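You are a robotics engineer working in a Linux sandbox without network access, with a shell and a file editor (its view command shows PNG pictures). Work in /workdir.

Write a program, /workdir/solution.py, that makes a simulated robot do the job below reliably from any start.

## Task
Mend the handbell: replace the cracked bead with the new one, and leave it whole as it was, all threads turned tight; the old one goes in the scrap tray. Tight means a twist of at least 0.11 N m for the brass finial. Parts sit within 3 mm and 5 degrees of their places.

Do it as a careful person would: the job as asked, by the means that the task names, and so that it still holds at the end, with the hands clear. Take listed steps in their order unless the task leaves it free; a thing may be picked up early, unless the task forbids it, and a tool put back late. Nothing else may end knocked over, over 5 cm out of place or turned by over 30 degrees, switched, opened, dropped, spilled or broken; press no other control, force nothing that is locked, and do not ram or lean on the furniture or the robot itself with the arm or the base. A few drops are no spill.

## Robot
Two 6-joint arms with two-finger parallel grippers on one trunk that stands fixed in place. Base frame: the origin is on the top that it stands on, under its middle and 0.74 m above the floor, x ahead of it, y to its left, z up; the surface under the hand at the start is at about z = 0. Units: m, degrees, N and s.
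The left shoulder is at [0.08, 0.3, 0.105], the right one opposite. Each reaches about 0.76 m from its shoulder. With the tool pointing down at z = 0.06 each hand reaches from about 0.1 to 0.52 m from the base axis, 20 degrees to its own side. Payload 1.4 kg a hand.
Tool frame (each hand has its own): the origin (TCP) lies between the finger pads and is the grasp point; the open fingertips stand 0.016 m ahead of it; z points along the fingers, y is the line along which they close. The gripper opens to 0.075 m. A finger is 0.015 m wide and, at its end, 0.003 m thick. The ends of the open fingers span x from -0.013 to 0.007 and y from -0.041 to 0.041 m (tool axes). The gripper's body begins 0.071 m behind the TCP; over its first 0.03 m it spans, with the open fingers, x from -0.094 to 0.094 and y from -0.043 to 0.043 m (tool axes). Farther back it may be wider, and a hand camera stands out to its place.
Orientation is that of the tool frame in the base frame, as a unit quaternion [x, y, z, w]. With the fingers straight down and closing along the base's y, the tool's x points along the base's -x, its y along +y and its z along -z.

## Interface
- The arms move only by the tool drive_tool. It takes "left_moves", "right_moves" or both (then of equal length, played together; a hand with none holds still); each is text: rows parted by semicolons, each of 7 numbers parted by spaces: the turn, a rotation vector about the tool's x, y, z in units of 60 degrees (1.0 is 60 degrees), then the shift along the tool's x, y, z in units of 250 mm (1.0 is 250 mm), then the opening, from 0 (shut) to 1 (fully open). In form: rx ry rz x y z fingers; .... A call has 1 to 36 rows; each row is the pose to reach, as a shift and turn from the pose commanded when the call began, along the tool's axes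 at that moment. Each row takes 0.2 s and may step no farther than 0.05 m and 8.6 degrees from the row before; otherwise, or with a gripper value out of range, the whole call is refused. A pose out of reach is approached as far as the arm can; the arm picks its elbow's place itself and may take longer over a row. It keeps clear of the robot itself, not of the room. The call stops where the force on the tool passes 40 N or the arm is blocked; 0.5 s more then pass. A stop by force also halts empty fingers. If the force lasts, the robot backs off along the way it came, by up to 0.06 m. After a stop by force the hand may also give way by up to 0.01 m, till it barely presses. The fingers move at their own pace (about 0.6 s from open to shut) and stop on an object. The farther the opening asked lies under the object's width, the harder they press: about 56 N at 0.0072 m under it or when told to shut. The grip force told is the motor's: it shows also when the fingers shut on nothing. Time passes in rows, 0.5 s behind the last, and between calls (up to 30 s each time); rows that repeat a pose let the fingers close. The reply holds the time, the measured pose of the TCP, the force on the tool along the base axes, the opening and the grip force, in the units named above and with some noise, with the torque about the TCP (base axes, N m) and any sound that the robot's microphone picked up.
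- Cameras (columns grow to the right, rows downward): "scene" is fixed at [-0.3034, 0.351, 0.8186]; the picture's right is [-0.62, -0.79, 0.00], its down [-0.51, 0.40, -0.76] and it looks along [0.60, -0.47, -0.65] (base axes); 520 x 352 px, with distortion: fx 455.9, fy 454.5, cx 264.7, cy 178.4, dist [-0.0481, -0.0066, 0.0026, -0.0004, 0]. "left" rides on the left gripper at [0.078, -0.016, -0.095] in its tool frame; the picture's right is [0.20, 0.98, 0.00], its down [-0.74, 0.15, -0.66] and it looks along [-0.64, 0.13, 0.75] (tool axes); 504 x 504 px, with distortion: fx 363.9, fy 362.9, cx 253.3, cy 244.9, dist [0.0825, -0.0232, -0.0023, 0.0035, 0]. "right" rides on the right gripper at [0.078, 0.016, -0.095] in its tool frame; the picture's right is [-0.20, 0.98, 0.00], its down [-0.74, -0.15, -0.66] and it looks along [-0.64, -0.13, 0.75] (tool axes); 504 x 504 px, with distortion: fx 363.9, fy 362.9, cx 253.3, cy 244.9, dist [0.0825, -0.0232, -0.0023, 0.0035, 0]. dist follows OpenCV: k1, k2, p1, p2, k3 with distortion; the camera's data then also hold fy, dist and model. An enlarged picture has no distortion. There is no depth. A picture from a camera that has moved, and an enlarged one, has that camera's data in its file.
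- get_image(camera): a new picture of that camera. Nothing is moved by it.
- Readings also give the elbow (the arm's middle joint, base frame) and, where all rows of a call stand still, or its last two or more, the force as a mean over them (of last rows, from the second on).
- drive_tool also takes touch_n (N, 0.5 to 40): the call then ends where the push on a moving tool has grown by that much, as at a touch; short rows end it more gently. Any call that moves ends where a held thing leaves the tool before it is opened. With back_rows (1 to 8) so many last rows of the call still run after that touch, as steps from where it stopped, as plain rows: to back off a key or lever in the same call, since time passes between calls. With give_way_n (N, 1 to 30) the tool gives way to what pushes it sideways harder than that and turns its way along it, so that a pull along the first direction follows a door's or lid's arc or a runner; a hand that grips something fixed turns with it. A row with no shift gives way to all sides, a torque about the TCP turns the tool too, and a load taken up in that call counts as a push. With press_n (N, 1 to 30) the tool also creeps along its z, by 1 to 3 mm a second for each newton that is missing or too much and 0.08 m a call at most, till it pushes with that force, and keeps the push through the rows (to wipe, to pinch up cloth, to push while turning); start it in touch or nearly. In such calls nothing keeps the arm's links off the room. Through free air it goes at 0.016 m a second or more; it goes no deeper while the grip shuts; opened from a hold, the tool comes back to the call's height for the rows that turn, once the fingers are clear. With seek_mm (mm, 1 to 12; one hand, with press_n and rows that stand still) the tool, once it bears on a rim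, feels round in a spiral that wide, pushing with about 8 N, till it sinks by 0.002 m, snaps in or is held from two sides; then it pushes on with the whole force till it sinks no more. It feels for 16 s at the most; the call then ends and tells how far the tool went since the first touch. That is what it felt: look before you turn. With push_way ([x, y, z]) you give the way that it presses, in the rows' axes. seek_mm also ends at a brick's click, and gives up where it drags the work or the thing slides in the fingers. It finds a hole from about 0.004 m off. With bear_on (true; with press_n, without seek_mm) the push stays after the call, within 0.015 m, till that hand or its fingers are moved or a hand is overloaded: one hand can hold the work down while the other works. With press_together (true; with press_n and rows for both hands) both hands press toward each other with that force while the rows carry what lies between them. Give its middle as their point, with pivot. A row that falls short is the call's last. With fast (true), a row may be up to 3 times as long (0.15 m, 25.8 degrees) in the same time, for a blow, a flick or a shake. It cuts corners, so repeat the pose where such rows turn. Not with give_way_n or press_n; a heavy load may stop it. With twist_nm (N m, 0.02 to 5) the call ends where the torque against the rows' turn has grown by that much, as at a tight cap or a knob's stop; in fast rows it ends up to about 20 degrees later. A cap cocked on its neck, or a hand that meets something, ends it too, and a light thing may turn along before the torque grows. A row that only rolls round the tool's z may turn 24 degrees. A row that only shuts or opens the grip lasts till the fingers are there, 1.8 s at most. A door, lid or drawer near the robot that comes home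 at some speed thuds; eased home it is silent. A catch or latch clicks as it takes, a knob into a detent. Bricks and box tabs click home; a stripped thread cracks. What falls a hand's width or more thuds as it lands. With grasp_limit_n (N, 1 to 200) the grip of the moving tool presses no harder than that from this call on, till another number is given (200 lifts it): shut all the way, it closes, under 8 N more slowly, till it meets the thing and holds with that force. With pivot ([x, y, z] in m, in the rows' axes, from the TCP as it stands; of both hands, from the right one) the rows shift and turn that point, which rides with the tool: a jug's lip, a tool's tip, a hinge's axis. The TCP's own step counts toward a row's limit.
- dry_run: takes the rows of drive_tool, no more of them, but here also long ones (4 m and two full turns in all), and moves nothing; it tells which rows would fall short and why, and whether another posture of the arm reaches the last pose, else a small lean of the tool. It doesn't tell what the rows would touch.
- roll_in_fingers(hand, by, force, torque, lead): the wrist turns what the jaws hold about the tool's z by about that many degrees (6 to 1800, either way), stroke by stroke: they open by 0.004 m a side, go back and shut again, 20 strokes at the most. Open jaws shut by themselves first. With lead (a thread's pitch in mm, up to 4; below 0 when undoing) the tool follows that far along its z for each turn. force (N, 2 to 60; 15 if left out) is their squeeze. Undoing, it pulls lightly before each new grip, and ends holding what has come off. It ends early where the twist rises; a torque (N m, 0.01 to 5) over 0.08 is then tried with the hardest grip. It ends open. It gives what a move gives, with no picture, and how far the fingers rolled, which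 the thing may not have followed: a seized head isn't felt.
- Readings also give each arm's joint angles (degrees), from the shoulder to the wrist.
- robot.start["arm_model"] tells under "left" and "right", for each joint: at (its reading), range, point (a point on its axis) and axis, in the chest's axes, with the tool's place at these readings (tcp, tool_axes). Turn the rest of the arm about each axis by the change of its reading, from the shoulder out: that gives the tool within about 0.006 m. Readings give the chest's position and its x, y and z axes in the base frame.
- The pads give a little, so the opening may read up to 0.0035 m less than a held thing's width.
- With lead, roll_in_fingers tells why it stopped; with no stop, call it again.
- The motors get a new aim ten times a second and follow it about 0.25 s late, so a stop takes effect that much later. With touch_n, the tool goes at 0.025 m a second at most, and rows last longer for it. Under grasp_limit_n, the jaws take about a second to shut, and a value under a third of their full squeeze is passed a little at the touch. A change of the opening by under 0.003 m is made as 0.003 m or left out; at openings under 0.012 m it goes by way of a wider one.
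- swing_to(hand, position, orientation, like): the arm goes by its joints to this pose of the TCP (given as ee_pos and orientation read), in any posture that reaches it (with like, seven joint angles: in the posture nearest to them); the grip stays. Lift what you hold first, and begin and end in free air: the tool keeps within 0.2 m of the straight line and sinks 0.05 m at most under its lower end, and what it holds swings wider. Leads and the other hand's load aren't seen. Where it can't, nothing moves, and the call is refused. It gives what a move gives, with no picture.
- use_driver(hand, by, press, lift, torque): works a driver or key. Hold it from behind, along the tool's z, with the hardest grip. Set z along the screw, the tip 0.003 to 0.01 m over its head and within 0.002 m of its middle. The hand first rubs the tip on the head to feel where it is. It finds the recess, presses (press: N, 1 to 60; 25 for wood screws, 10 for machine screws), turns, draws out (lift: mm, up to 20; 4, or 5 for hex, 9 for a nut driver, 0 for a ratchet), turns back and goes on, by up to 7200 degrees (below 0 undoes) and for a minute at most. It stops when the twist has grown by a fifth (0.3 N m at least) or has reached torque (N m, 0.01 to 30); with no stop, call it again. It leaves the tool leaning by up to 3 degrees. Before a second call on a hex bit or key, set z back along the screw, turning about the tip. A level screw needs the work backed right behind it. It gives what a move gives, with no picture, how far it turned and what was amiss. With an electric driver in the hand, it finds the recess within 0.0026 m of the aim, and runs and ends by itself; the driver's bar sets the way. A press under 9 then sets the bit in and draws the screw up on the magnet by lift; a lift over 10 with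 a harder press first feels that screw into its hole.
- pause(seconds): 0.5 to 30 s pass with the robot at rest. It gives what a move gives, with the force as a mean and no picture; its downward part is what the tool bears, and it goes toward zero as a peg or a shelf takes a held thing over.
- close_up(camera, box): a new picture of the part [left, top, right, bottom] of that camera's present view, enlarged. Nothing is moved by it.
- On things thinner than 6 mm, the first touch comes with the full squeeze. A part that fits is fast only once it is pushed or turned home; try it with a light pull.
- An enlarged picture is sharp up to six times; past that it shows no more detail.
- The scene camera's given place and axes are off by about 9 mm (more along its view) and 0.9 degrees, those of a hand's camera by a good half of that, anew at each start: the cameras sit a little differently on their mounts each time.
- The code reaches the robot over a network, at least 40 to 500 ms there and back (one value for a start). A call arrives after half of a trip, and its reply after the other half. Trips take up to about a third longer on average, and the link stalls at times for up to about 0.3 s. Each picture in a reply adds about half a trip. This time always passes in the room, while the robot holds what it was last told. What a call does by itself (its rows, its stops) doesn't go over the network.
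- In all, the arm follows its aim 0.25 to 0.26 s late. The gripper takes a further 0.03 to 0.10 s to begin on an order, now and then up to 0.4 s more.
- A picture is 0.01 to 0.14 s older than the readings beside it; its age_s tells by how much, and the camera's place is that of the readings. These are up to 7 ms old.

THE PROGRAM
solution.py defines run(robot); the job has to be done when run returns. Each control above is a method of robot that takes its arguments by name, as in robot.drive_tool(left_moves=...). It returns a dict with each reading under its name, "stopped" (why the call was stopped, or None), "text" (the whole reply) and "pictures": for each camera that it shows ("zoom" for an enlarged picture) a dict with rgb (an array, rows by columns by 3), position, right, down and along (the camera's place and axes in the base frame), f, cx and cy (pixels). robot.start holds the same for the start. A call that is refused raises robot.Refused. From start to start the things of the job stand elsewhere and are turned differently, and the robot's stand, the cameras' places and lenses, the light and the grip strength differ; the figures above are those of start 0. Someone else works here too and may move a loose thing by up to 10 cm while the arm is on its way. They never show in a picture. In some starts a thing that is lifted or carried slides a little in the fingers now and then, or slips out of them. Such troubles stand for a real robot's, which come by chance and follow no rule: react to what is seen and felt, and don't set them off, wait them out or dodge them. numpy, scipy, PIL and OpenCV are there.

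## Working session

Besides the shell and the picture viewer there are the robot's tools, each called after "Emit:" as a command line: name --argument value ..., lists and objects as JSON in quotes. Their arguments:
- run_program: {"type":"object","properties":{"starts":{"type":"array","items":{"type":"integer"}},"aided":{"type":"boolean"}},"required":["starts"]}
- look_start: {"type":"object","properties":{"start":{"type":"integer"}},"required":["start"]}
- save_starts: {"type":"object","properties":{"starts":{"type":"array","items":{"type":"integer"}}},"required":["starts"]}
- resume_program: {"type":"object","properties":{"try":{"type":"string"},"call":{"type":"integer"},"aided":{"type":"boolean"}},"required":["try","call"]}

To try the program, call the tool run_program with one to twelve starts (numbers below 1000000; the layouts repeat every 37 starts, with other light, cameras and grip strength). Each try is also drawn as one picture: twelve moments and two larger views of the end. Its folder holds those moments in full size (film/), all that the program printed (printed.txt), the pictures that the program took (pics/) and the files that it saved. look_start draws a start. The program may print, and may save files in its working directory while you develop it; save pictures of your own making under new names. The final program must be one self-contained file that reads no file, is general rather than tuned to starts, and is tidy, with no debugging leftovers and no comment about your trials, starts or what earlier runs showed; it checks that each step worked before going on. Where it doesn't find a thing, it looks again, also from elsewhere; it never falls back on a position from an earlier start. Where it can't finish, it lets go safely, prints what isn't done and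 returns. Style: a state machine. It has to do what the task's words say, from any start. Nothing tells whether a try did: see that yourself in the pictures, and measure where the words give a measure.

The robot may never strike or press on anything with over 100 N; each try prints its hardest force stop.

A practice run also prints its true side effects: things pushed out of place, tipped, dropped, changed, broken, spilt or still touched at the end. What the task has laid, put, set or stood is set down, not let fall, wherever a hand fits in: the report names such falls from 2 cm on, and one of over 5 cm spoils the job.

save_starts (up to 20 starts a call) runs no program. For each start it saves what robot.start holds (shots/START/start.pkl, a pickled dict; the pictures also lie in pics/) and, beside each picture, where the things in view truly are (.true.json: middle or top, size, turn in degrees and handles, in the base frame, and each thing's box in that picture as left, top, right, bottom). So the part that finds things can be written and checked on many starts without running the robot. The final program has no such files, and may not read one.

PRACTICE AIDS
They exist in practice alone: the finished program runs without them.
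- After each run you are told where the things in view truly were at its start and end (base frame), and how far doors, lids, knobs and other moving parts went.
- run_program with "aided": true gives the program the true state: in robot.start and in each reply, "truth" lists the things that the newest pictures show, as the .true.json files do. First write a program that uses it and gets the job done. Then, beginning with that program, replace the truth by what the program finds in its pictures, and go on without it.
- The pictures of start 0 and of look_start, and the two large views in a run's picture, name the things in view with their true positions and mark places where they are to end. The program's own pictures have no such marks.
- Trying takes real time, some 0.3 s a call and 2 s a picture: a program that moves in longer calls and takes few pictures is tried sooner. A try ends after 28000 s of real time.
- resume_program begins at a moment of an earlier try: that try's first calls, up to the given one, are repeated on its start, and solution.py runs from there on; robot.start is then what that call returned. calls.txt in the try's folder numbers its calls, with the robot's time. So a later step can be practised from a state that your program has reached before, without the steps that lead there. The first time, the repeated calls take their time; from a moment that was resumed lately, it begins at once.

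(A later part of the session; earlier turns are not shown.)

```bash
cd /workdir && wc -l src/*.py && cat src/a_geom.py && cat mk.py && cat dev.py
```

```text
  104 src/a_geom.py
  390 src/b_vision.py
  248 src/c_arm.py
  113 src/d_room.py
  816 src/e_job.py
 1671 total
"""Mends the handbell: takes the handle apart, swaps the cracked bead and builds it up again.

Lengths are in metres and angles in radians unless a name or a comment says otherwise.
"""
from contextlib import suppress
from itertools import chain, islice, product

import cv2
import numpy as np
from scipy.spatial.transform import Rotation

UP = np.array([0.0, 0.0, 1.0])
MM = 0.001
DEG = np.pi / 180


# ---------------------------------------------------------------- geometry

def norm(v):
    return float(np.linalg.norm(v))


def unit(v):
    return np.asarray(v, float) / np.linalg.norm(v, axis=-1, keepdims=True)


def flat(v):
    return np.array([v[0], v[1], 0.0])


def heading(angle):
    return np.array([np.cos(angle), np.sin(angle), 0.0])


def bearing(v):
    return float(np.arctan2(v[1], v[0]))


def turn(v):
    """The rotation matrix of a rotation vector."""
    return cv2.Rodrigues(np.array(v, float))[0]


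def turn_vector(R):
    return Rotation.from_matrix(R).as_rotvec()


def attitude(azimuth, pitch):
    """Tool axes that point down, lean outward by pitch and close across the azimuth."""
    return turn(azimuth * UP) @ turn([0, -pitch, 0]) @ np.diag([-1.0, 1.0, -1.0])


def across(axis):
    """Two unit vectors square to the axis, as columns."""
    u = unit(np.cross([0, 1, 0] if abs(axis[1]) < 0.8 else [0, 0, -1], axis))
    return np.array([u, np.cross(axis, u)]).T


class Chain:
    """The nominal kinematics of one arm."""

    JOINTS = [0, 1, 3, 4, 5, 6]
    MASSES = [1.2, 0.9, 0.45, 0.4, 0.7]

    def __init__(self, start, hand):
        model, chest = start["arm_model"][hand], np.array(start["chest position"])
        self.home = np.radians(model["at"])[self.JOINTS]
        self.limits = np.radians(model["range"])[self.JOINTS]
        self.points = np.array(model["point"])[self.JOINTS] + chest
        self.axes = unit(np.array(model["axis"])[self.JOINTS])
        self.tcp = np.array(model["tcp"]) + chest
        self.tool = Rotation.from_matrix(np.array(model["tool_axes"]).T).as_matrix()
        self.base = flat(self.points[0])

    def forward(self, q):
        """The tool's place and axes, and a point and the axis of each joint."""
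        R, shift, points, axes = np.eye(3), np.zeros(3), [], []
        for point, axis, angle in zip(self.points, self.axes, q - self.home):
            points.append(R @ point + shift)
            axes.append(R @ axis)
            R = R @ turn(axis * angle)
            shift = points[-1] - R @ point
        return R @ self.tcp + shift, R @ self.tool, np.array(points), np.array(axes)

    def inverse(self, p, R, q):
        """The joint angles near q for a pose, and whether they meet it."""
        q = q.copy()
        for _ in range(25):
            at, tool, points, axes = self.forward(q)
            error = np.r_[p - at, turn_vector(R @ tool.T)]
            if np.abs(error).max() < 1e-5:
                return q, True
            J = np.vstack([np.cross(axes, at - points).T, axes.T])
            step = np.linalg.solve(J.T @ J + 1e-5 * np.eye(6), J.T @ error)
            q = q + step * min(1.0, 0.5 / np.abs(step).max())
        return q, False

    def weight_torques(self, q):
        """Roughly what gravity loads each joint with, in N m."""
        p, R, points, axes = self.forward(q)
        centres = np.vstack([(points[1:4] + points[2:5]) / 2, points[5], p + R @ [-0.04, 0, -0.09]])
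        masses = np.triu(np.ones((6, 5)), -1) * self.MASSES
        moments = masses @ centres - masses.sum(1)[:, None] * points
        return (np.cross(moments, -9.81 * UP) * axes).sum(1)
import sys,glob
a=dict(x.split('=') for x in sys.argv[1:] if '=' in x)
s=''.join(open(f).read() for f in sorted(glob.glob('/workdir/src/*.py')))
if 'final' not in sys.argv:
    r=a.get('resume','')
    if r:
        d,n=r.split(':'); r=glob.glob(f'/workdir/runs/{d}*/ck_{int(n):04d}_*')[0]; print(r)
    s+=f"\nRESUME={r!r}; UNTIL={a.get('until','')!r}; SAVE={a.get('save','1')}; EXTRA={a.get('extra','') and '/workdir/'+a['extra']!r}\n"
    s+="STATES='retract find_bell calibrate survey unscrew take_off park scrap fetch thread tighten inspect recover take_stock'.split()\n"+open('/workdir/dev.py').read()
open('/workdir/solution.py','w').write(s); compile(s,'s','exec')


# ======================= development hooks (never part of the final program)
import pickle, io, time, traceback, os
np.set_printoptions(precision=1, suppress=True, linewidth=200)
class Spy:
    def __init__(s, robot, n=0):
        s.r, s.start, s.n, s.truth, s.t, s.last = robot, robot.start, n, {}, 0, None
        s.Refused = robot.Refused; s.note(robot.start); s.pics = 0
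    def note(s, r):
        for t in r.get('truth') or []:
            n = t['name']
            if n == 'silver fluted bead' or n == 'leaflet':
                continue
            s.truth[n] = t
        if r.get('truth'): s.silver = [t for t in r['truth'] if t['name'] == 'silver fluted bead']
        s.t = r.get('time_s', s.t)
    def __getattr__(s, name):
        def call(**k):
            r = getattr(s.r, name)(**k); s.n += 1; s.note(r); s.last = r
            if name == 'drive_tool':
                h = 'left' if 'left_moves' in k else 'right'
                snd = [l for l in r['text'].split('\n') if 'sound' in l or 'hear' in l]
                o = {a: b for a, b in k.items() if 'moves' not in a and a != 'push_way'}
                L(f"  #{s.n} drive {h[0]} {k[h+'_moves'].count(';')+1} {o or ''} p{np.array(r[h+'_ee_pos'])*1000} w{r[h+'_grip_width']*1000:.1f} F{np.array(r[h+'_ft_force'])} Tz{r[h+'_wrist_torque'][2]:.2f} {r['stopped'] or ''} {snd or ''}", {a: b for a, b in r.items() if not a.startswith(('left_', 'right_', 'chest')) and 'joints allow' not in a and a not in ('time_s', 'pictures', 'truth', 'text', 'stopped', 'taken')} or '')
            if name == 'dry_run' and 'every row is in reach' not in r:
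                L(f"  #{s.n} dry", [str(b)[:110] for a, b in r.items() if 'short' in a])
            return r
        return call
LOG = None; SPY = None; JOB = None; FITS = []
def L(*a):
    print(*a, file=LOG); LOG.flush()
def tru(name):
    t = SPY.truth.get(name)
    return None if t is None else np.array(t.get('centre', t.get('top'))) * 1000
NAMES = {'cracked bead': 'cracked bead', 'new bead': 'new bead', 'finial': 'brass finial', 'green bead': 'green barrel bead', 'orange bead': 'orange faceted bead'}
def true_part(part, near):
    ts = [SPY.truth.get(NAMES[part.name])] if part.name in NAMES else getattr(SPY, 'silver', [])
    ts = [t for t in ts if t]
    if not ts: return ''
    c = (near + part.height / 2 * UP); t = min(ts, key=lambda t: norm(t['centre'] - c))
    return f"err{(c - t['centre']) * 1000} tilt {t['tilt']} yaw {t['yaw']}"
_fit = fit
def fit(view, shapes, foot, axis, shift, tilt, reach, hidden):
    s = _fit(view, shapes, foot, axis, shift, tilt, reach, hidden)
    if abs(tilt - 10 * DEG) < 1e-9: return s
    L(f"  #{SPY.n} fit {shapes[-1][1]}x{len(shapes)} ", None if s is None else f"d{(s.foot - foot) * 1000} axis{s.axis[:2] / DEG} n{s.matched} share {s.share:.2f} {s.score:.2f}")
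    if SAVE:
        im = np.clip(view.rgb[..., ::-1], 0, 255).astype('u1').copy()
        f, a = (foot, axis) if s is None else (s.foot, s.axis)
        for o, c in shapes:
            for u in view.pixel(contour(o, f, a, view.pos, 0.001)[0]):
                if view.holds(u): cv2.circle(im, (int(round(u[0])), int(round(u[1]))), 1, (0, 0, 255) if s is None else (0, 255, 0), -1)
        if hidden is not None: cv2.drawContours(im, cv2.findContours(hidden, cv2.RETR_LIST, cv2.CHAIN_APPROX_NONE)[0], -1, (255, 128, 0), 1)
        cv2.imwrite(f'fit_{SPY.n:04d}.jpg', im); cv2.imwrite(f'raw_{SPY.n:04d}.png', np.clip(view.rgb[..., ::-1] * 0.85, 0, 255).astype('u1'))
        FITS.append(dict(args=(foot, axis, shift, tilt, reach), mask=cv2.imencode('.png', hidden)[1], hand=JOB.arm.hand, cast=JOB.arm.cast, file=SPY.n, n=SPY.n, joints=view.joints, f=view.f, centre=view.centre, pos=view.pos, R=view.R, shapes=shapes, foot=f, axis=a, ok=s is not None, truth=dict(SPY.truth), state=STATE, w=JOB.arm.width, pose=JOB.arm.pose, cov=None if s is None else s.covariance))
    return s
_any = fit_anyhow
def fit_anyhow(view, shape, middle, shift, hidden, on_table):
    s = _any(view, shape, middle, shift, hidden, on_table)
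    L(f"  #{SPY.n} anyhow", s and f"d{(s.foot + s.axis * shape[0][-1, 1] / 2 - middle) * 1000} tilt {np.degrees(np.arccos(s.axis[2])):.0f} az {bearing(s.axis) / DEG:.0f} share {s.share:.2f} {s.score:.2f}")
    return s
def after(name, f):
    g = getattr(Job, name)
    def w(self, *a, **k):
        r = g(self, *a, **k); f(self, r, *a); return r
    w.__name__ = name; setattr(Job, name, w)
def bell_note(j):
    t = SPY.truth.get('brass bell'); f = SPY.truth.get('brass finial')
    return f"{j.bell * 1000}" + (f" err{j.bell * 1000 + [0, 0, 77] - tru('brass bell')} tilt {t['tilt']} yaw {t['yaw']}" if t else '') + (f" finial z {f['centre'][2]} yaw {f['yaw']}" if f else '')
after('see_bell', lambda j, r, *a: L('   bell', bell_note(j)))
after('see_part', lambda j, r, p, *a: L('   part', p.name, p.place * 1000, f'lying {np.degrees(np.arccos(p.axis[2])):.0f} az {bearing(p.axis) / DEG:.0f}' * int(p.lying), true_part(p, p.place)))
after('see_held', lambda j, r, *a: L('   held', j.held.name, j.grip[0] * 1000, f'pitch {upright_pitch(j.grip[1]) / DEG:.0f} roll {j.grip[1][1] / DEG:.0f}', true_part(j.held, j.held_pose()[0] + j.held.height / 2 * (j.held_pose()[1] - UP))))
after('calibrate', lambda j, r: L('   errors', j.arm.errors[:9] / DEG, j.arm.errors[9:12] * 1000, j.arm.errors[12:] / DEG, len(j.arm.sightings), len(j.arm.fingertips), bell_note(j)))
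after('inspect', lambda j, r: print('rise %.2f' % (j.rise * 1000), 'troubles', j.troubles))
_pt = Arm.press_and_turn
def press_and_turn(s, centre, angle, next_step):
    r = _pt(s, centre, angle, next_step); L('   twists', round(r[0] / DEG), round(float(np.median(JOB.free_twists)), 3), [round(float(t), 2) for t in r[1]], 'grip', SPY.last[s.hand + '_grasp_force'])
    if next_step(r[1]) == 0: print('tight', round(float(np.median(JOB.free_twists)), 2), [round(float(t), 2) for t in r[1][-8:]], 'grip', SPY.last[s.hand + '_grasp_force'])
    return r
Arm.press_and_turn = press_and_turn
after('learn_level', lambda j, r, p: L('   errors', j.arm.errors[:9] / DEG, j.arm.errors[9:12] * 1000, j.arm.errors[12:] / DEG))
after('see_tray', lambda j, r: L('   tray', r, j.tray * 1000, tru('scrap')))
after('comes_off', lambda j, r: L('   comes off', r, bell_note(j)))
after('survey', lambda j, r: L('   tray', j.tray * 1000, tru('scrap tray'), 'bead', j.new.place * 1000, tru('new bead')))
class P(pickle.Pickler):
    def persistent_id(s, o):
        if o is SPY: return 'robot'
        if isinstance(o, View): o.colours = {}
        if isinstance(o, type) and globals().get(o.__name__) is o and o.__name__ in ('Job', 'Arm', 'Chain', 'Part', 'View', 'Sighting'): return o.__name__
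class U(pickle.Unpickler):
    def persistent_load(s, i): return SPY if i == 'robot' else globals()[i]
class Stop(BaseException): pass
STATE = ''; COUNT = {}
def staged(name):
    g = getattr(Job, name)
    def w(self, *a):
        global STATE
        if a: return g(self, *a)
        STATE = name; COUNT[name] = COUNT.get(name, 0) + 1
        with open(f'ck_{SPY.n:04d}_{name}.pkl', 'wb') as f: P(f).dump(self)
        L(f'== #{SPY.n} {name} t={SPY.t:.0f} held={self.held and self.held.name} stack={len(self.stack)}')
        if UNTIL in (name, f'{name}{COUNT[name]}'): raise Stop
        try: return g(self)
        except (Trouble, SPY.Refused) as t:
            L('!! trouble', t); print(f'#{SPY.n} {name}: {str(t)[:90]}'); raise
    w.__name__ = name; setattr(Job, name, w)
for _n in STATES:
    if hasattr(Job, _n): staged(_n)
def run(robot):
    global LOG, SPY, JOB
    LOG = open('log.txt', 'w'); t0 = time.process_time()
    SPY = Spy(robot, int(os.path.basename(RESUME)[3:7]) if RESUME else 0)
    JOB = U(open(RESUME, 'rb')).load() if RESUME else Job(SPY)
    for p in JOB.wanted + [JOB.cracked]:
        for k, v in dict(axis=UP, misses=0, aim_off=0.0).items(): p.__dict__.setdefault(k, v)
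    try:
        if EXTRA: exec(open(EXTRA).read(), globals())
        else: JOB.run(getattr(JOB, os.path.basename(RESUME)[8:-4]) if RESUME else JOB.retract)
    except Stop: pass
    except Trouble: L(traceback.format_exc())
    except Exception: L(traceback.format_exc()); print(traceback.format_exc()[-500:])
    pickle.dump(FITS, open('fits.pkl', 'wb'))
    print(f'calls {SPY.n} t {SPY.t:.0f} cpu {time.process_time() - t0:.0f} last {STATE}')
```

```bash
cd /workdir && cat src/b_vision.py
```

```text
# ---------------------------------------------------------------- the things and their shapes

def lathe(points):
    """The outline of a turned shape from (radius, height) pairs in mm, closed on its axis."""
    return np.array([(0, points[0][1]), *points, (0, points[-1][1])], float) * MM


def mirrored(lower, height):
    return lathe(lower + [(r, height - z) for r, z in lower[::-1] if 2 * z < height])


def symmetric(outline):
    return np.allclose(outline[:, 0], outline[::-1, 0])


def resting_height(outline, axis):
    """How high the middle of a shape lies when it rests on the table with its axis like this."""
    return (outline[:, 0] * norm(axis[:2]) - (outline[:, 1] - outline[-1, 1] / 2) * axis[2]).max()


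BODY = lathe([(38, 0), (35.1, 4.1), (29.8, 12.7), (25.2, 23.6), (22.6, 38), (20.2, 49.5),
              (15.2, 56.6), (8.7, 59.9), (8.5, 62)])
ROD = lathe([(2.4, 62), (2.4, 152.4), (0.8, 154)])
BALL = mirrored([(7.4, 0), (9.6, 2), (11.05, 4), (12.2, 6), (13.25, 9), (13.6, 12)], 24)
FLUTED = mirrored([(7.3, 0), (9.8, 2.5)], 10)
BARREL = mirrored([(7.6, 0), (9, 4), (9.9, 8), (10.2, 12.5)], 25)
FACETED = mirrored([(7.3, 0), (10.2, 1.8), (11.95, 4.5), (12.35, 7.5)], 15)
KNOB = lathe([(7, 0), (7, 2.6), (12.1, 7.4), (12.15, 16.8), (10.1, 20.7), (5.3, 23.7), (1.4, 24)])
TRAY = lathe([(62, 0), (66, 24)])
SHOULDER, TIP, HOLE = BODY[-1, 1], ROD[-1, 1], 4.0 * MM

# Hue and its tolerance in degrees, and the least saturation.
HUES = {"gold": (43, 12, 0.36), "orange": (21, 12, 0.45), "green": (140, 35, 0.22),
        "purple": (272, 28, 0.25), "red": (0, 11, 0.4)}


# ---------------------------------------------------------------- seeing

def sample(image, pixels):
    grid = pixels.reshape(len(pixels), -1, 2).astype("f4")
    values = cv2.remap(image, grid, None, cv2.INTER_LINEAR, borderMode=cv2.BORDER_REPLICATE)
    return values.reshape(pixels.shape[:-1] + image.shape[2:])


def colour_cast(picture):
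    rgb = picture["rgb"].reshape(-1, 3).astype("f4") + 1
    grey = rgb[(rgb.min(1) > 0.72 * rgb.max(1)) & (rgb.mean(1) > 70) & (rgb.max(1) < 250)]
    return np.median(grey / grey.mean(1, keepdims=True), 0) if len(grey) > 500 else np.ones(3, "f4")


def camera_pose(picture):
    axes = np.array([picture["right"], picture["down"], picture["along"]]).T
    return np.array(picture["position"]), Rotation.from_matrix(axes).as_matrix()


class View:
    """A picture without distortion or colour cast, and where it was taken from."""

    def __init__(self, picture, cast):
        rgb = np.ascontiguousarray(picture["rgb"])
        self.f, self.centre = picture["f"], np.array([picture["cx"], picture["cy"]], float)
        self.size = np.array(rgb.shape[1::-1])
        if "dist" in picture:
            given, ideal = (np.array([[self.f, 0, self.centre[0]], [0, fy, self.centre[1]], [0, 0, 1]])
                            for fy in (picture["fy"], self.f))
            maps = cv2.initUndistortRectifyMap(given, np.array(picture["dist"], float), None, ideal,
                                               rgb.shape[1::-1], cv2.CV_32FC1)
            rgb = cv2.remap(rgb, *maps, cv2.INTER_CUBIC, borderMode=cv2.BORDER_REPLICATE)
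        self.rgb = ((rgb.astype("f4") + 1) / cast).astype("f4")
        self.grey = self.rgb.mean(2)
        self.pos, self.R = camera_pose(picture)
        self.joints = None
        self.colours = {}

    def pixel(self, points):
        d = (points - self.pos) @ self.R
        return self.centre + self.f * d[..., :2] / np.maximum(d[..., 2:], 1e-3)

    def ray(self, pixels):
        d = (np.asarray(pixels) - self.centre) / self.f
        return unit(np.concatenate([d, np.ones_like(d[..., :1])], -1) @ self.R.T)

    def on_level(self, pixels, height):
        d = self.ray(pixels)
        return self.pos + d * (height - self.pos[2]) / np.minimum(d[..., 2:], -1e-3)

    def holds(self, pixels, border=3):
        return ((pixels > border) & (pixels < self.size - 1 - border)).all(-1)

    def frame(self, points):
        """The square to enlarge in order to see the points."""
        pixels = np.clip(self.pixel(points), 0, self.size)
        half = int(np.clip(np.ptp(pixels, axis=0).max() / 2, self.size.max() / 10, self.size.min() / 2))
        x, y = np.clip((pixels.min(0) + pixels.max(0)) / 2, half, self.size - half).astype(int).tolist()
        return [x - half, y - half, x + half, y + half]

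    def colour(self, name):
        """How well each pixel matches the colour, from 0 to 1."""
        if name not in self.colours:
            hsv = cv2.cvtColor(cv2.GaussianBlur(self.rgb, (0, 0), 0.7), cv2.COLOR_RGB2HSV)
            hue, tolerance, saturation = HUES[name]
            off = np.abs((hsv[..., 0] - hue + 180) % 360 - 180)
            self.colours[name] = (np.clip((tolerance - off) / 4 + 0.5, 0, 1)
                                  * np.clip((hsv[..., 1] - saturation) / 0.16 + 0.5, 0, 1)
                                  * np.clip((hsv[..., 2] - 15) / 10, 0, 1)).astype("f4")
        return self.colours[name]

    def silhouette(self, shapes, foot, axis):
        mask = np.zeros(self.grey.shape, "u1")
        angles = np.linspace(0, 2 * np.pi, 40, endpoint=False)
        ring = np.c_[np.cos(angles), np.sin(angles)] @ across(axis).T
        for outline, _ in shapes:
            rings = self.pixel(foot + outline[:, 0, None, None] * ring + outline[:, 1, None, None] * axis)
            rings = np.round(np.clip(rings, -5000, 5000) * 8).astype("i4")
            for k in range(len(outline) - 1):
                cv2.fillConvexPoly(mask, cv2.convexHull(rings[k:k + 2].reshape(-1, 2)), 1, shift=3)
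        return mask


def contour(outline, foot, axis, eye, step):
    """Points on the rim of a turned shape as the eye sees it, and their outward normals."""
    height = (eye - foot) @ axis
    toward = eye - foot - height * axis
    distance, toward = norm(toward), unit(toward)
    edges = np.diff(outline, axis=0)
    lengths = np.linalg.norm(edges, axis=1)
    normals = np.c_[edges[:, 1], -edges[:, 0]] / lengths[:, None]
    grazing = ((outline[:-1] - [0, height]) * normals).sum(1) / (normals[:, 0] * distance + 1e-12)
    angles = np.arccos(np.clip(grazing, -1, 1))
    rows = []
    for k, edge in enumerate(edges):
        if abs(grazing[k]) < 1:
            count = int(lengths[k] / step + 0.7)
            rows += [(*(outline[k] + (i + 0.5) / count * edge), angles[k], *normals[k]) for i in range(count)]
        if k and edges[k - 1, 0] * edge[1] > edges[k - 1, 1] * edge[0]:
            sweep = angles[k] - angles[k - 1]
            count = int(abs(sweep) * outline[k, 0] / step + 0.6)
            for i in range(count):
                angle = angles[k - 1] + (i + 0.5) / count * sweep
                normal = np.array([height - outline[k, 1], outline[k, 0] - distance * np.cos(angle)])
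                rows.append((*outline[k], angle, *(normal * np.sign(normal @ (normals[k] + normals[k - 1])))))
    rows = np.array(rows).reshape(-1, 5)
    r, z, angle, outward, upward = np.vstack([rows, rows * [1, 1, -1, 1, 1]]).T[:, :, None]
    radial = np.cos(angle) * toward + np.sin(angle) * np.cross(axis, toward)
    return foot + r * radial + z * axis, unit(outward * radial + upward * axis)


def hole_rim(outline, foot, axis, eye):
    """Points round the mouth of a part's hole, if one faces the eye, and their outward normals."""
    end = -2 if (eye - foot) @ axis > outline[-1, 1] else 1
    mouth = foot + outline[end, 1] * axis
    shown = outline[end, 0] > HOLE and unit(eye - mouth) @ unit(mouth - foot - outline[-1, 1] / 2 * axis) > 0.1
    angles = np.linspace(0, 2 * np.pi, 24 * shown, endpoint=False)
    outward = np.c_[np.cos(angles), np.sin(angles)] @ across(axis).T
    return mouth + HOLE * outward, outward


def colour_edges(view, colour, pixels, normals, reach, width):
    """How far along each normal the colour ends, in pixels, and whether it clearly does."""
    half = int(width)
    steps = np.arange(-int(reach) - half, int(reach) + half + 1)
    sums = np.cumsum(sample(view.colour(colour), pixels[:, None] + steps[:, None] * normals[:, None]), 1)
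    drop = (2 * sums[:, half:-half] - sums[:, :-2 * half] - sums[:, 2 * half:]) / half
    steps = steps[half:-half]
    best = np.argmax(drop - 0.15 * (steps / reach) ** 2, 1)
    return steps[best] + 0.5, drop[np.arange(len(best)), best] > 0.5


def sharp_edges(view, pixels, normals, reach, width):
    """How far along each normal lies a sharp edge with calm beyond it, for the best shift of the whole rim."""
    half = int(2 * (reach + 2 * width)) + 14
    steps = np.arange(-half, half + 1) / 2
    lines, aside = pixels[:, None] + steps[:, None] * normals[:, None], normals[:, None, ::-1] * [1.2, -1.2]
    rgb = np.mean([sample(view.rgb, lines + k * aside) for k in (-1, 0, 1)], 0)
    step = np.linalg.norm(rgb[:, 4:] - rgb[:, :-4], axis=2) / (40 + (rgb[:, 4:] + rgb[:, :-4]).mean(2) / 2)
    sums = np.cumsum(step, 1)
    calm = np.maximum(step[:, :-12] - (sums[:, 12:] - sums[:, 4:-8]) / 8, 0)
    strength, steps = calm / (calm + 0.15), steps[2:-14]
    spots = np.arange(len(pixels))
    grid = np.linspace(-reach, reach, 2 * int(2 * reach / width) + 1)
    shifts = np.array([(u, v) for u in grid for v in grid if np.hypot(u, v) <= reach])
    near = cv2.dilate(strength.astype("f4"), np.ones((1, 2 * int(width / 2) + 1), "u1"))
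    votes = near[spots, np.round(2 * (shifts @ normals.T - steps[0])).astype(int)].sum(1)
    expected = normals @ shifts[np.argmax(votes * (1 - 0.1 * (shifts ** 2).sum(1) / reach ** 2))]
    best = np.argmax(strength * np.exp(-0.5 * ((steps - expected[:, None]) / width) ** 2), 1)
    around = np.clip(best[:, None] + np.arange(-3, 4), 0, len(steps) - 1)
    weights = step[spots[:, None], around] ** 2 + 1e-9
    return (weights * steps[around]).sum(1) / weights.sum(1), calm[spots, best] > 0.04


def find_edges(view, shapes, foot, axis, reach, hidden, by_colour):
    """Rim points of the shapes that the picture should show, their normals, their matches and which are clear."""
    covered, rims = view.silhouette(shapes, foot, axis), []
    scale = view.f / norm(foot + shapes[-1][0][-1, 1] / 2 * axis - view.pos)
    for outline, colour in shapes:
        points, outward = contour(outline, foot, axis, view.pos, float(np.clip(4 / scale, 0.7 * MM, 2 * MM)))
        rims.append((points, outward, colour, True))
        if len(shapes) == 1 and not by_colour:
            rims.append((*hole_rim(outline, foot, axis, view.pos), colour, False))
    found = []
    for points, outward, colour, outer in rims:
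        pixels = view.pixel(points)
        normals = unit(view.pixel(points + 1e-4 * outward) - pixels)
        seen = view.holds(pixels, 5)
        if seen.any():
            seen &= (sample(hidden, pixels) == 0) & ((sample(covered, pixels + 2 * normals) == 0) | (not outer))
        if seen.any() and (colour in HUES or len(shapes) == 1):
            found.append([points[seen], pixels[seen], normals[seen], np.full(seen.sum(), outer)])
            if by_colour:
                found[-1] += colour_edges(view, colour, pixels[seen], normals[seen], max(reach * scale, 3), max(4, MM * scale))
    if not found:
        return None
    points, pixels, normals, outer, *matches = (np.concatenate(column) for column in zip(*found))
    offsets, clear = matches or sharp_edges(view, pixels, normals, max(reach * scale, 1.5), max(0.4 * MM * scale, 1.5))
    return points, normals, offsets, clear, outer


def spread(point, foot, shift, tilt):
    """The covariance of the foot and lean of an upright thing that comes of a shift and of a tilt about a point."""
    turns = np.vstack([np.cross(np.eye(3), foot - point).T, np.cross(np.eye(3), UP).T[:2]])
    return tilt ** 2 * turns @ turns.T + np.diag([shift ** 2] * 3 + [0, 0])


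class Sighting:
    """The pose of a turned thing as a picture gives it, the share of its rims that matched, and a score that stresses its hole."""

    def __init__(self, view, foot, axis, covariance, matched, outer):
        self.view, self.foot, self.axis, self.covariance = view, foot, axis, covariance
        self.matched, self.share = matched.sum(), matched.mean()
        self.score = (2 * self.share + (self.share if outer.all() else matched[~outer].mean())) / 3


def fit(view, shapes, foot, axis, shift, tilt, reach, hidden):
    """Fits the rims of turned shapes to a picture, from a guess within about reach.

    The guess counts for as much as the covariance of its shift and the spread of its tilt say.
    """
    height = np.mean([outline[:, 1].mean() for outline, _ in shapes])
    middle, guess, upright = foot + height * axis, foot + height * axis, axis
    scale = view.f / norm(middle - view.pos)
    fine = max(0.5, 0.2 * MM * scale)
    stiffness = np.diag([0, 0, 0, tilt ** -2, tilt ** -2, (fine / 2 if len(shapes) > 1 else 2 * fine) ** -2])
    stiffness[:3, :3] = np.linalg.inv(shift)
    stages = [(way, True) for way in np.geomspace(reach, 2.5 * MM, int(reach / 0.002))] if shapes[0][1] in HUES else [(reach, False)]
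    for reach, by_colour in stages + [(min(reach, 2.5 * MM), False), (MM, False), (0.4 * MM, False)]:
        edges = find_edges(view, shapes, middle - height * axis, axis, reach, hidden, by_colour)
        if edges is None or edges[3].sum() < 8:
            return None
        points, normals, offsets, clear, outer = edges
        lean, arms, pixels = across(axis), points - middle, view.pixel(points)
        moves = [np.broadcast_to(e, arms.shape) for e in np.eye(3)] + [np.cross(np.cross(axis, e), arms) for e in lean.T]
        J = np.array([((view.pixel(points + 1e-5 * move) - pixels) * normals).sum(1) / 1e-5 for move in moves] + [outer]).T
        drift, change = np.r_[middle - guess, -upright @ lean, 0], np.zeros(6)
        blur = 2.5 * fine if by_colour else fine
        for k in range(7):
            tolerance = max(1.5 * blur, reach * scale * 0.6 ** k)
            weights = clear * 0.1 / blur ** 2 / (1 + ((J @ change - offsets) / tolerance) ** 2) ** 2
            information = J.T @ (weights[:, None] * J) + stiffness
            change = np.linalg.solve(information, J.T @ (weights * offsets) - stiffness @ drift)
        middle, axis = middle + change[:3], unit(axis + lean @ change[3:5])
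    to_foot = np.eye(5, 6)
    to_foot[:3, 3:5] = -height * lean
    matched = clear & (np.abs(J @ change - offsets) < 2 * fine)
    return Sighting(view, middle - height * axis, axis, to_foot @ np.linalg.inv(information) @ to_foot.T, matched, outer)


def fit_anyhow(view, shape, middle, shift, hidden, on_table):
    """Fits a part that may be turned any way, from a guess of its middle."""
    outline, scale = shape[0], view.f / norm(middle - view.pos)
    down, right = np.gradient(cv2.GaussianBlur(view.rgb, (0, 0), 0.2 * MM * scale), axis=(0, 1))
    edges, near = [], np.ones((2 * int(0.3 * MM * scale) + 1,) * 2, "u1")
    for way in np.arange(8) * np.pi / 8:
        step = np.linalg.norm(right * np.cos(way) + down * np.sin(way), axis=2) * MM * scale / (40 + view.grey)
        edges.append(np.where(hidden, 0, cv2.dilate((step / (step + 0.5)).astype("f4"), near)))
    edges, steps, guesses = np.array(edges), np.arange(-5, 5.1, 0.5) * MM * scale, []
    shifts = np.dstack(np.meshgrid(steps, steps)).reshape(-1, 2)

    def strength(pixels, normals):
        x, y = np.clip(pixels + shifts[:, None], 0, view.size - 1).round().astype(int).transpose(2, 0, 1)
        return edges[np.round(np.arctan2(*normals.T[::-1]) * 8 / np.pi).astype(int) % 8, y, x]

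    def foot_for(point, axis):
        return (view.on_level(view.pixel(point), resting_height(outline, axis)) if on_table else point) - outline[-1, 1] / 2 * axis

    for k, z in enumerate(np.arange(1, 0 if symmetric(outline) else -1, -0.002)):
        axis = np.sqrt(1 - z * z) * heading(k * 137.5 * DEG) + z * UP
        foot = foot_for(middle, axis)
        rim, hole = contour(outline, foot, axis, view.pos, 1.5 * MM), hole_rim(outline, foot, axis, view.pos)
        points, outward = (np.vstack(pair) for pair in zip(rim, hole))
        pixels, count = view.pixel(points), len(rim[0])
        normals = unit(view.pixel(points + 1e-4 * outward) - pixels)
        contrast = strength(pixels, normals) - strength(pixels + 1.2 * MM * scale * normals, normals)
        scores = contrast[:, :count].mean(1) + contrast[:, count:].sum(1) / 60
        guesses.append((scores.max(), foot_for(middle + view.R[:, :2] @ shifts[scores.argmax()] / scale, axis), axis))
    guesses.sort(key=lambda guess: -guess[0])
    sightings = [fit(view, [shape], foot, axis, shift, 10 * DEG, MM, hidden) for _, foot, axis in guesses[:5]]
    return max(filter(None, sightings), key=lambda sighting: sighting.score, default=None)


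def fit_part(view, shape, middle, axis, trust, reach, hidden, on_table):
    """A sighting of a part, or None. It is taken to be turned as expected, unless another way fits clearly better."""
    half = shape[0][-1, 1] / 2
    expected = fit(view, [shape], middle - half * axis, axis, *trust, reach, hidden)
    if expected and expected.score > 0.9:
        return expected
    other = fit_anyhow(view, shape, expected.foot + half * expected.axis if expected else middle, trust[0], hidden, on_table)
    if other and other.score > max(0.78, expected.score + 0.08 if expected else 0):
        return other
    return expected if expected and expected.share > 0.58 else None


def likeness(view, shapes, places):
    """How much the picture looks as if coloured shapes stood upright at each of the places."""
    rays = unit(places - view.pos)
    side = unit(np.cross(rays, UP))
    above, scores = np.cross(side, rays), []
    for outline, colour in shapes:
        if colour not in HUES or outline[:, 0].max() < 5 * MM:
            continue
        height = outline[[0, -1], 1].mean()
        radius, middles = np.interp(height, outline[1:-1, 1], outline[1:-1, 0]), places + height * UP
        inner, outer = [0 * side, 0.65 * side, -0.65 * side], [1.7 * side, -1.7 * side]
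        if len(shapes) == 1:
            inner, outer = inner + [0.55 * above, -0.55 * above], outer + [1.7 * above, -1.7 * above]
        inside, outside = (np.mean([sample(view.colour(colour), view.pixel(middles + radius * way)) for way in ways], 0)
                           for ways in (inner, outer))
        scores.append(view.holds(view.pixel(middles)) * (inside - outside))
    return np.mean(scores, 0)


def silver_likeness(view, shapes, places):
    """How much the picture shows a colourless glittering patch with calm round it at each of the places."""
    middles = places + shapes[0][0][-1, 1] / 2 * UP
    rays, millimetre = unit(middles - view.pos), MM * view.f / norm(middles.mean((0, 1)) - view.pos)
    side = unit(np.cross(rays, UP))
    rgb = cv2.GaussianBlur(view.rgb, (0, 0), max(0.4 * millimetre, 0.6))
    step = np.hypot(*np.gradient(rgb.mean(2))) * max(millimetre, 1.5) / (rgb.mean(2) + 20)
    glitter = cv2.GaussianBlur((step / (step + 0.1) * (np.ptp(rgb, axis=2) < 0.2 * rgb.max(2))).astype("f4"), (0, 0), 1.2 * millimetre)
    ways = [np.cos(angle) * side + np.sin(angle) * np.cross(side, rays) for angle in np.arange(8) * np.pi / 4]
    inside, outside = (np.sort([sample(glitter, view.pixel(middles + radius * way)) for way in ways], 0) for radius in (0.005, 0.017))
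    return view.holds(view.pixel(middles)) * 2 * (inside[1:4].mean(0) - outside[5])


def candidates(view, shapes, centre, extent, hidden=None):
    """The likeliest places of upright shapes on the table round a centre, best first."""
    offsets = np.arange(-extent, extent, 1.5 * MM if len(shapes) == 1 else 3 * MM)
    grid = flat(centre) + np.dstack([*np.meshgrid(offsets, offsets), np.zeros((len(offsets),) * 2)])
    score = (likeness if shapes[0][1] in HUES else silver_likeness)(view, shapes, grid)
    score, found = cv2.GaussianBlur(score.astype("f4"), (0, 0), 0.8), []
    if hidden is not None:
        score[sample(hidden, view.pixel(grid + shapes[0][0][-1, 1] / 2 * UP)) > 0] = 0
    while score.max() > 0.35 and len(found) < 6:
        found.append(grid[np.unravel_index(score.argmax(), score.shape)])
        score[np.linalg.norm(grid - found[-1], axis=2) < 0.02] = 0
    return found


def find_tray(view):
    """The middle of the red tray and whether a purple bead lies in it, if the picture shows all of it."""
    mask = cv2.morphologyEx((view.colour("red") > 0.5).astype("u1"), cv2.MORPH_CLOSE, np.ones((5, 5), "u1"))
    for blob in cv2.findContours(mask, cv2.RETR_EXTERNAL, cv2.CHAIN_APPROX_NONE)[0]:
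        pixels = blob[:, 0].astype(float)
        if len(pixels) < 40 or not view.holds(pixels, 1).all():
            continue
        middle, sides, _ = cv2.minAreaRect(view.on_level(pixels, 0.013)[:, :2].astype("f4"))
        if 0.065 < min(sides) < 0.135 and 0.095 < max(sides) < 0.17 and norm(middle) < 0.6:
            inside = cv2.fillConvexPoly(np.zeros_like(mask), cv2.convexHull(blob), 1) > 0
            return flat(middle), view.colour("purple")[inside].mean() > 0.008
    return None, False


def find_fingertip(view, guess, closing):
    """The pixel of the point of a dark finger, looked for round a guess of its place."""
    ahead = unit(np.cross(closing, guess - view.pos))
    ahead *= np.sign(view.pixel(guess)[1] - view.pixel(guess + MM * ahead)[1])
    steps = np.arange(-170, 170) * 0.1 * MM
    pixels = view.pixel(guess + steps[None, :, None] * closing - steps[:, None, None] * ahead)
    grey = sample(view.grey, pixels)
    dark, light = np.percentile(grey[-30:], 15), np.median(grey[:170])
    mask = cv2.morphologyEx((grey < dark + 0.4 * (light - dark)).astype("u1"), cv2.MORPH_OPEN, np.ones((7, 7), "u1"))
    count, labels, boxes, _ = cv2.connectedComponentsWithStats(mask)
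    if count < 2 or light < 1.5 * dark:
        return None
    finger = np.bincount(labels[-1], minlength=count)[1:].argmax() + 1
    top = boxes[finger, cv2.CC_STAT_TOP]
    if not 6 < top < 310 or not 15 < (labels[top + 12] == finger).sum() < 70:
        return None
    return pixels[top, int(np.flatnonzero(labels[top + 12] == finger).mean())]
```

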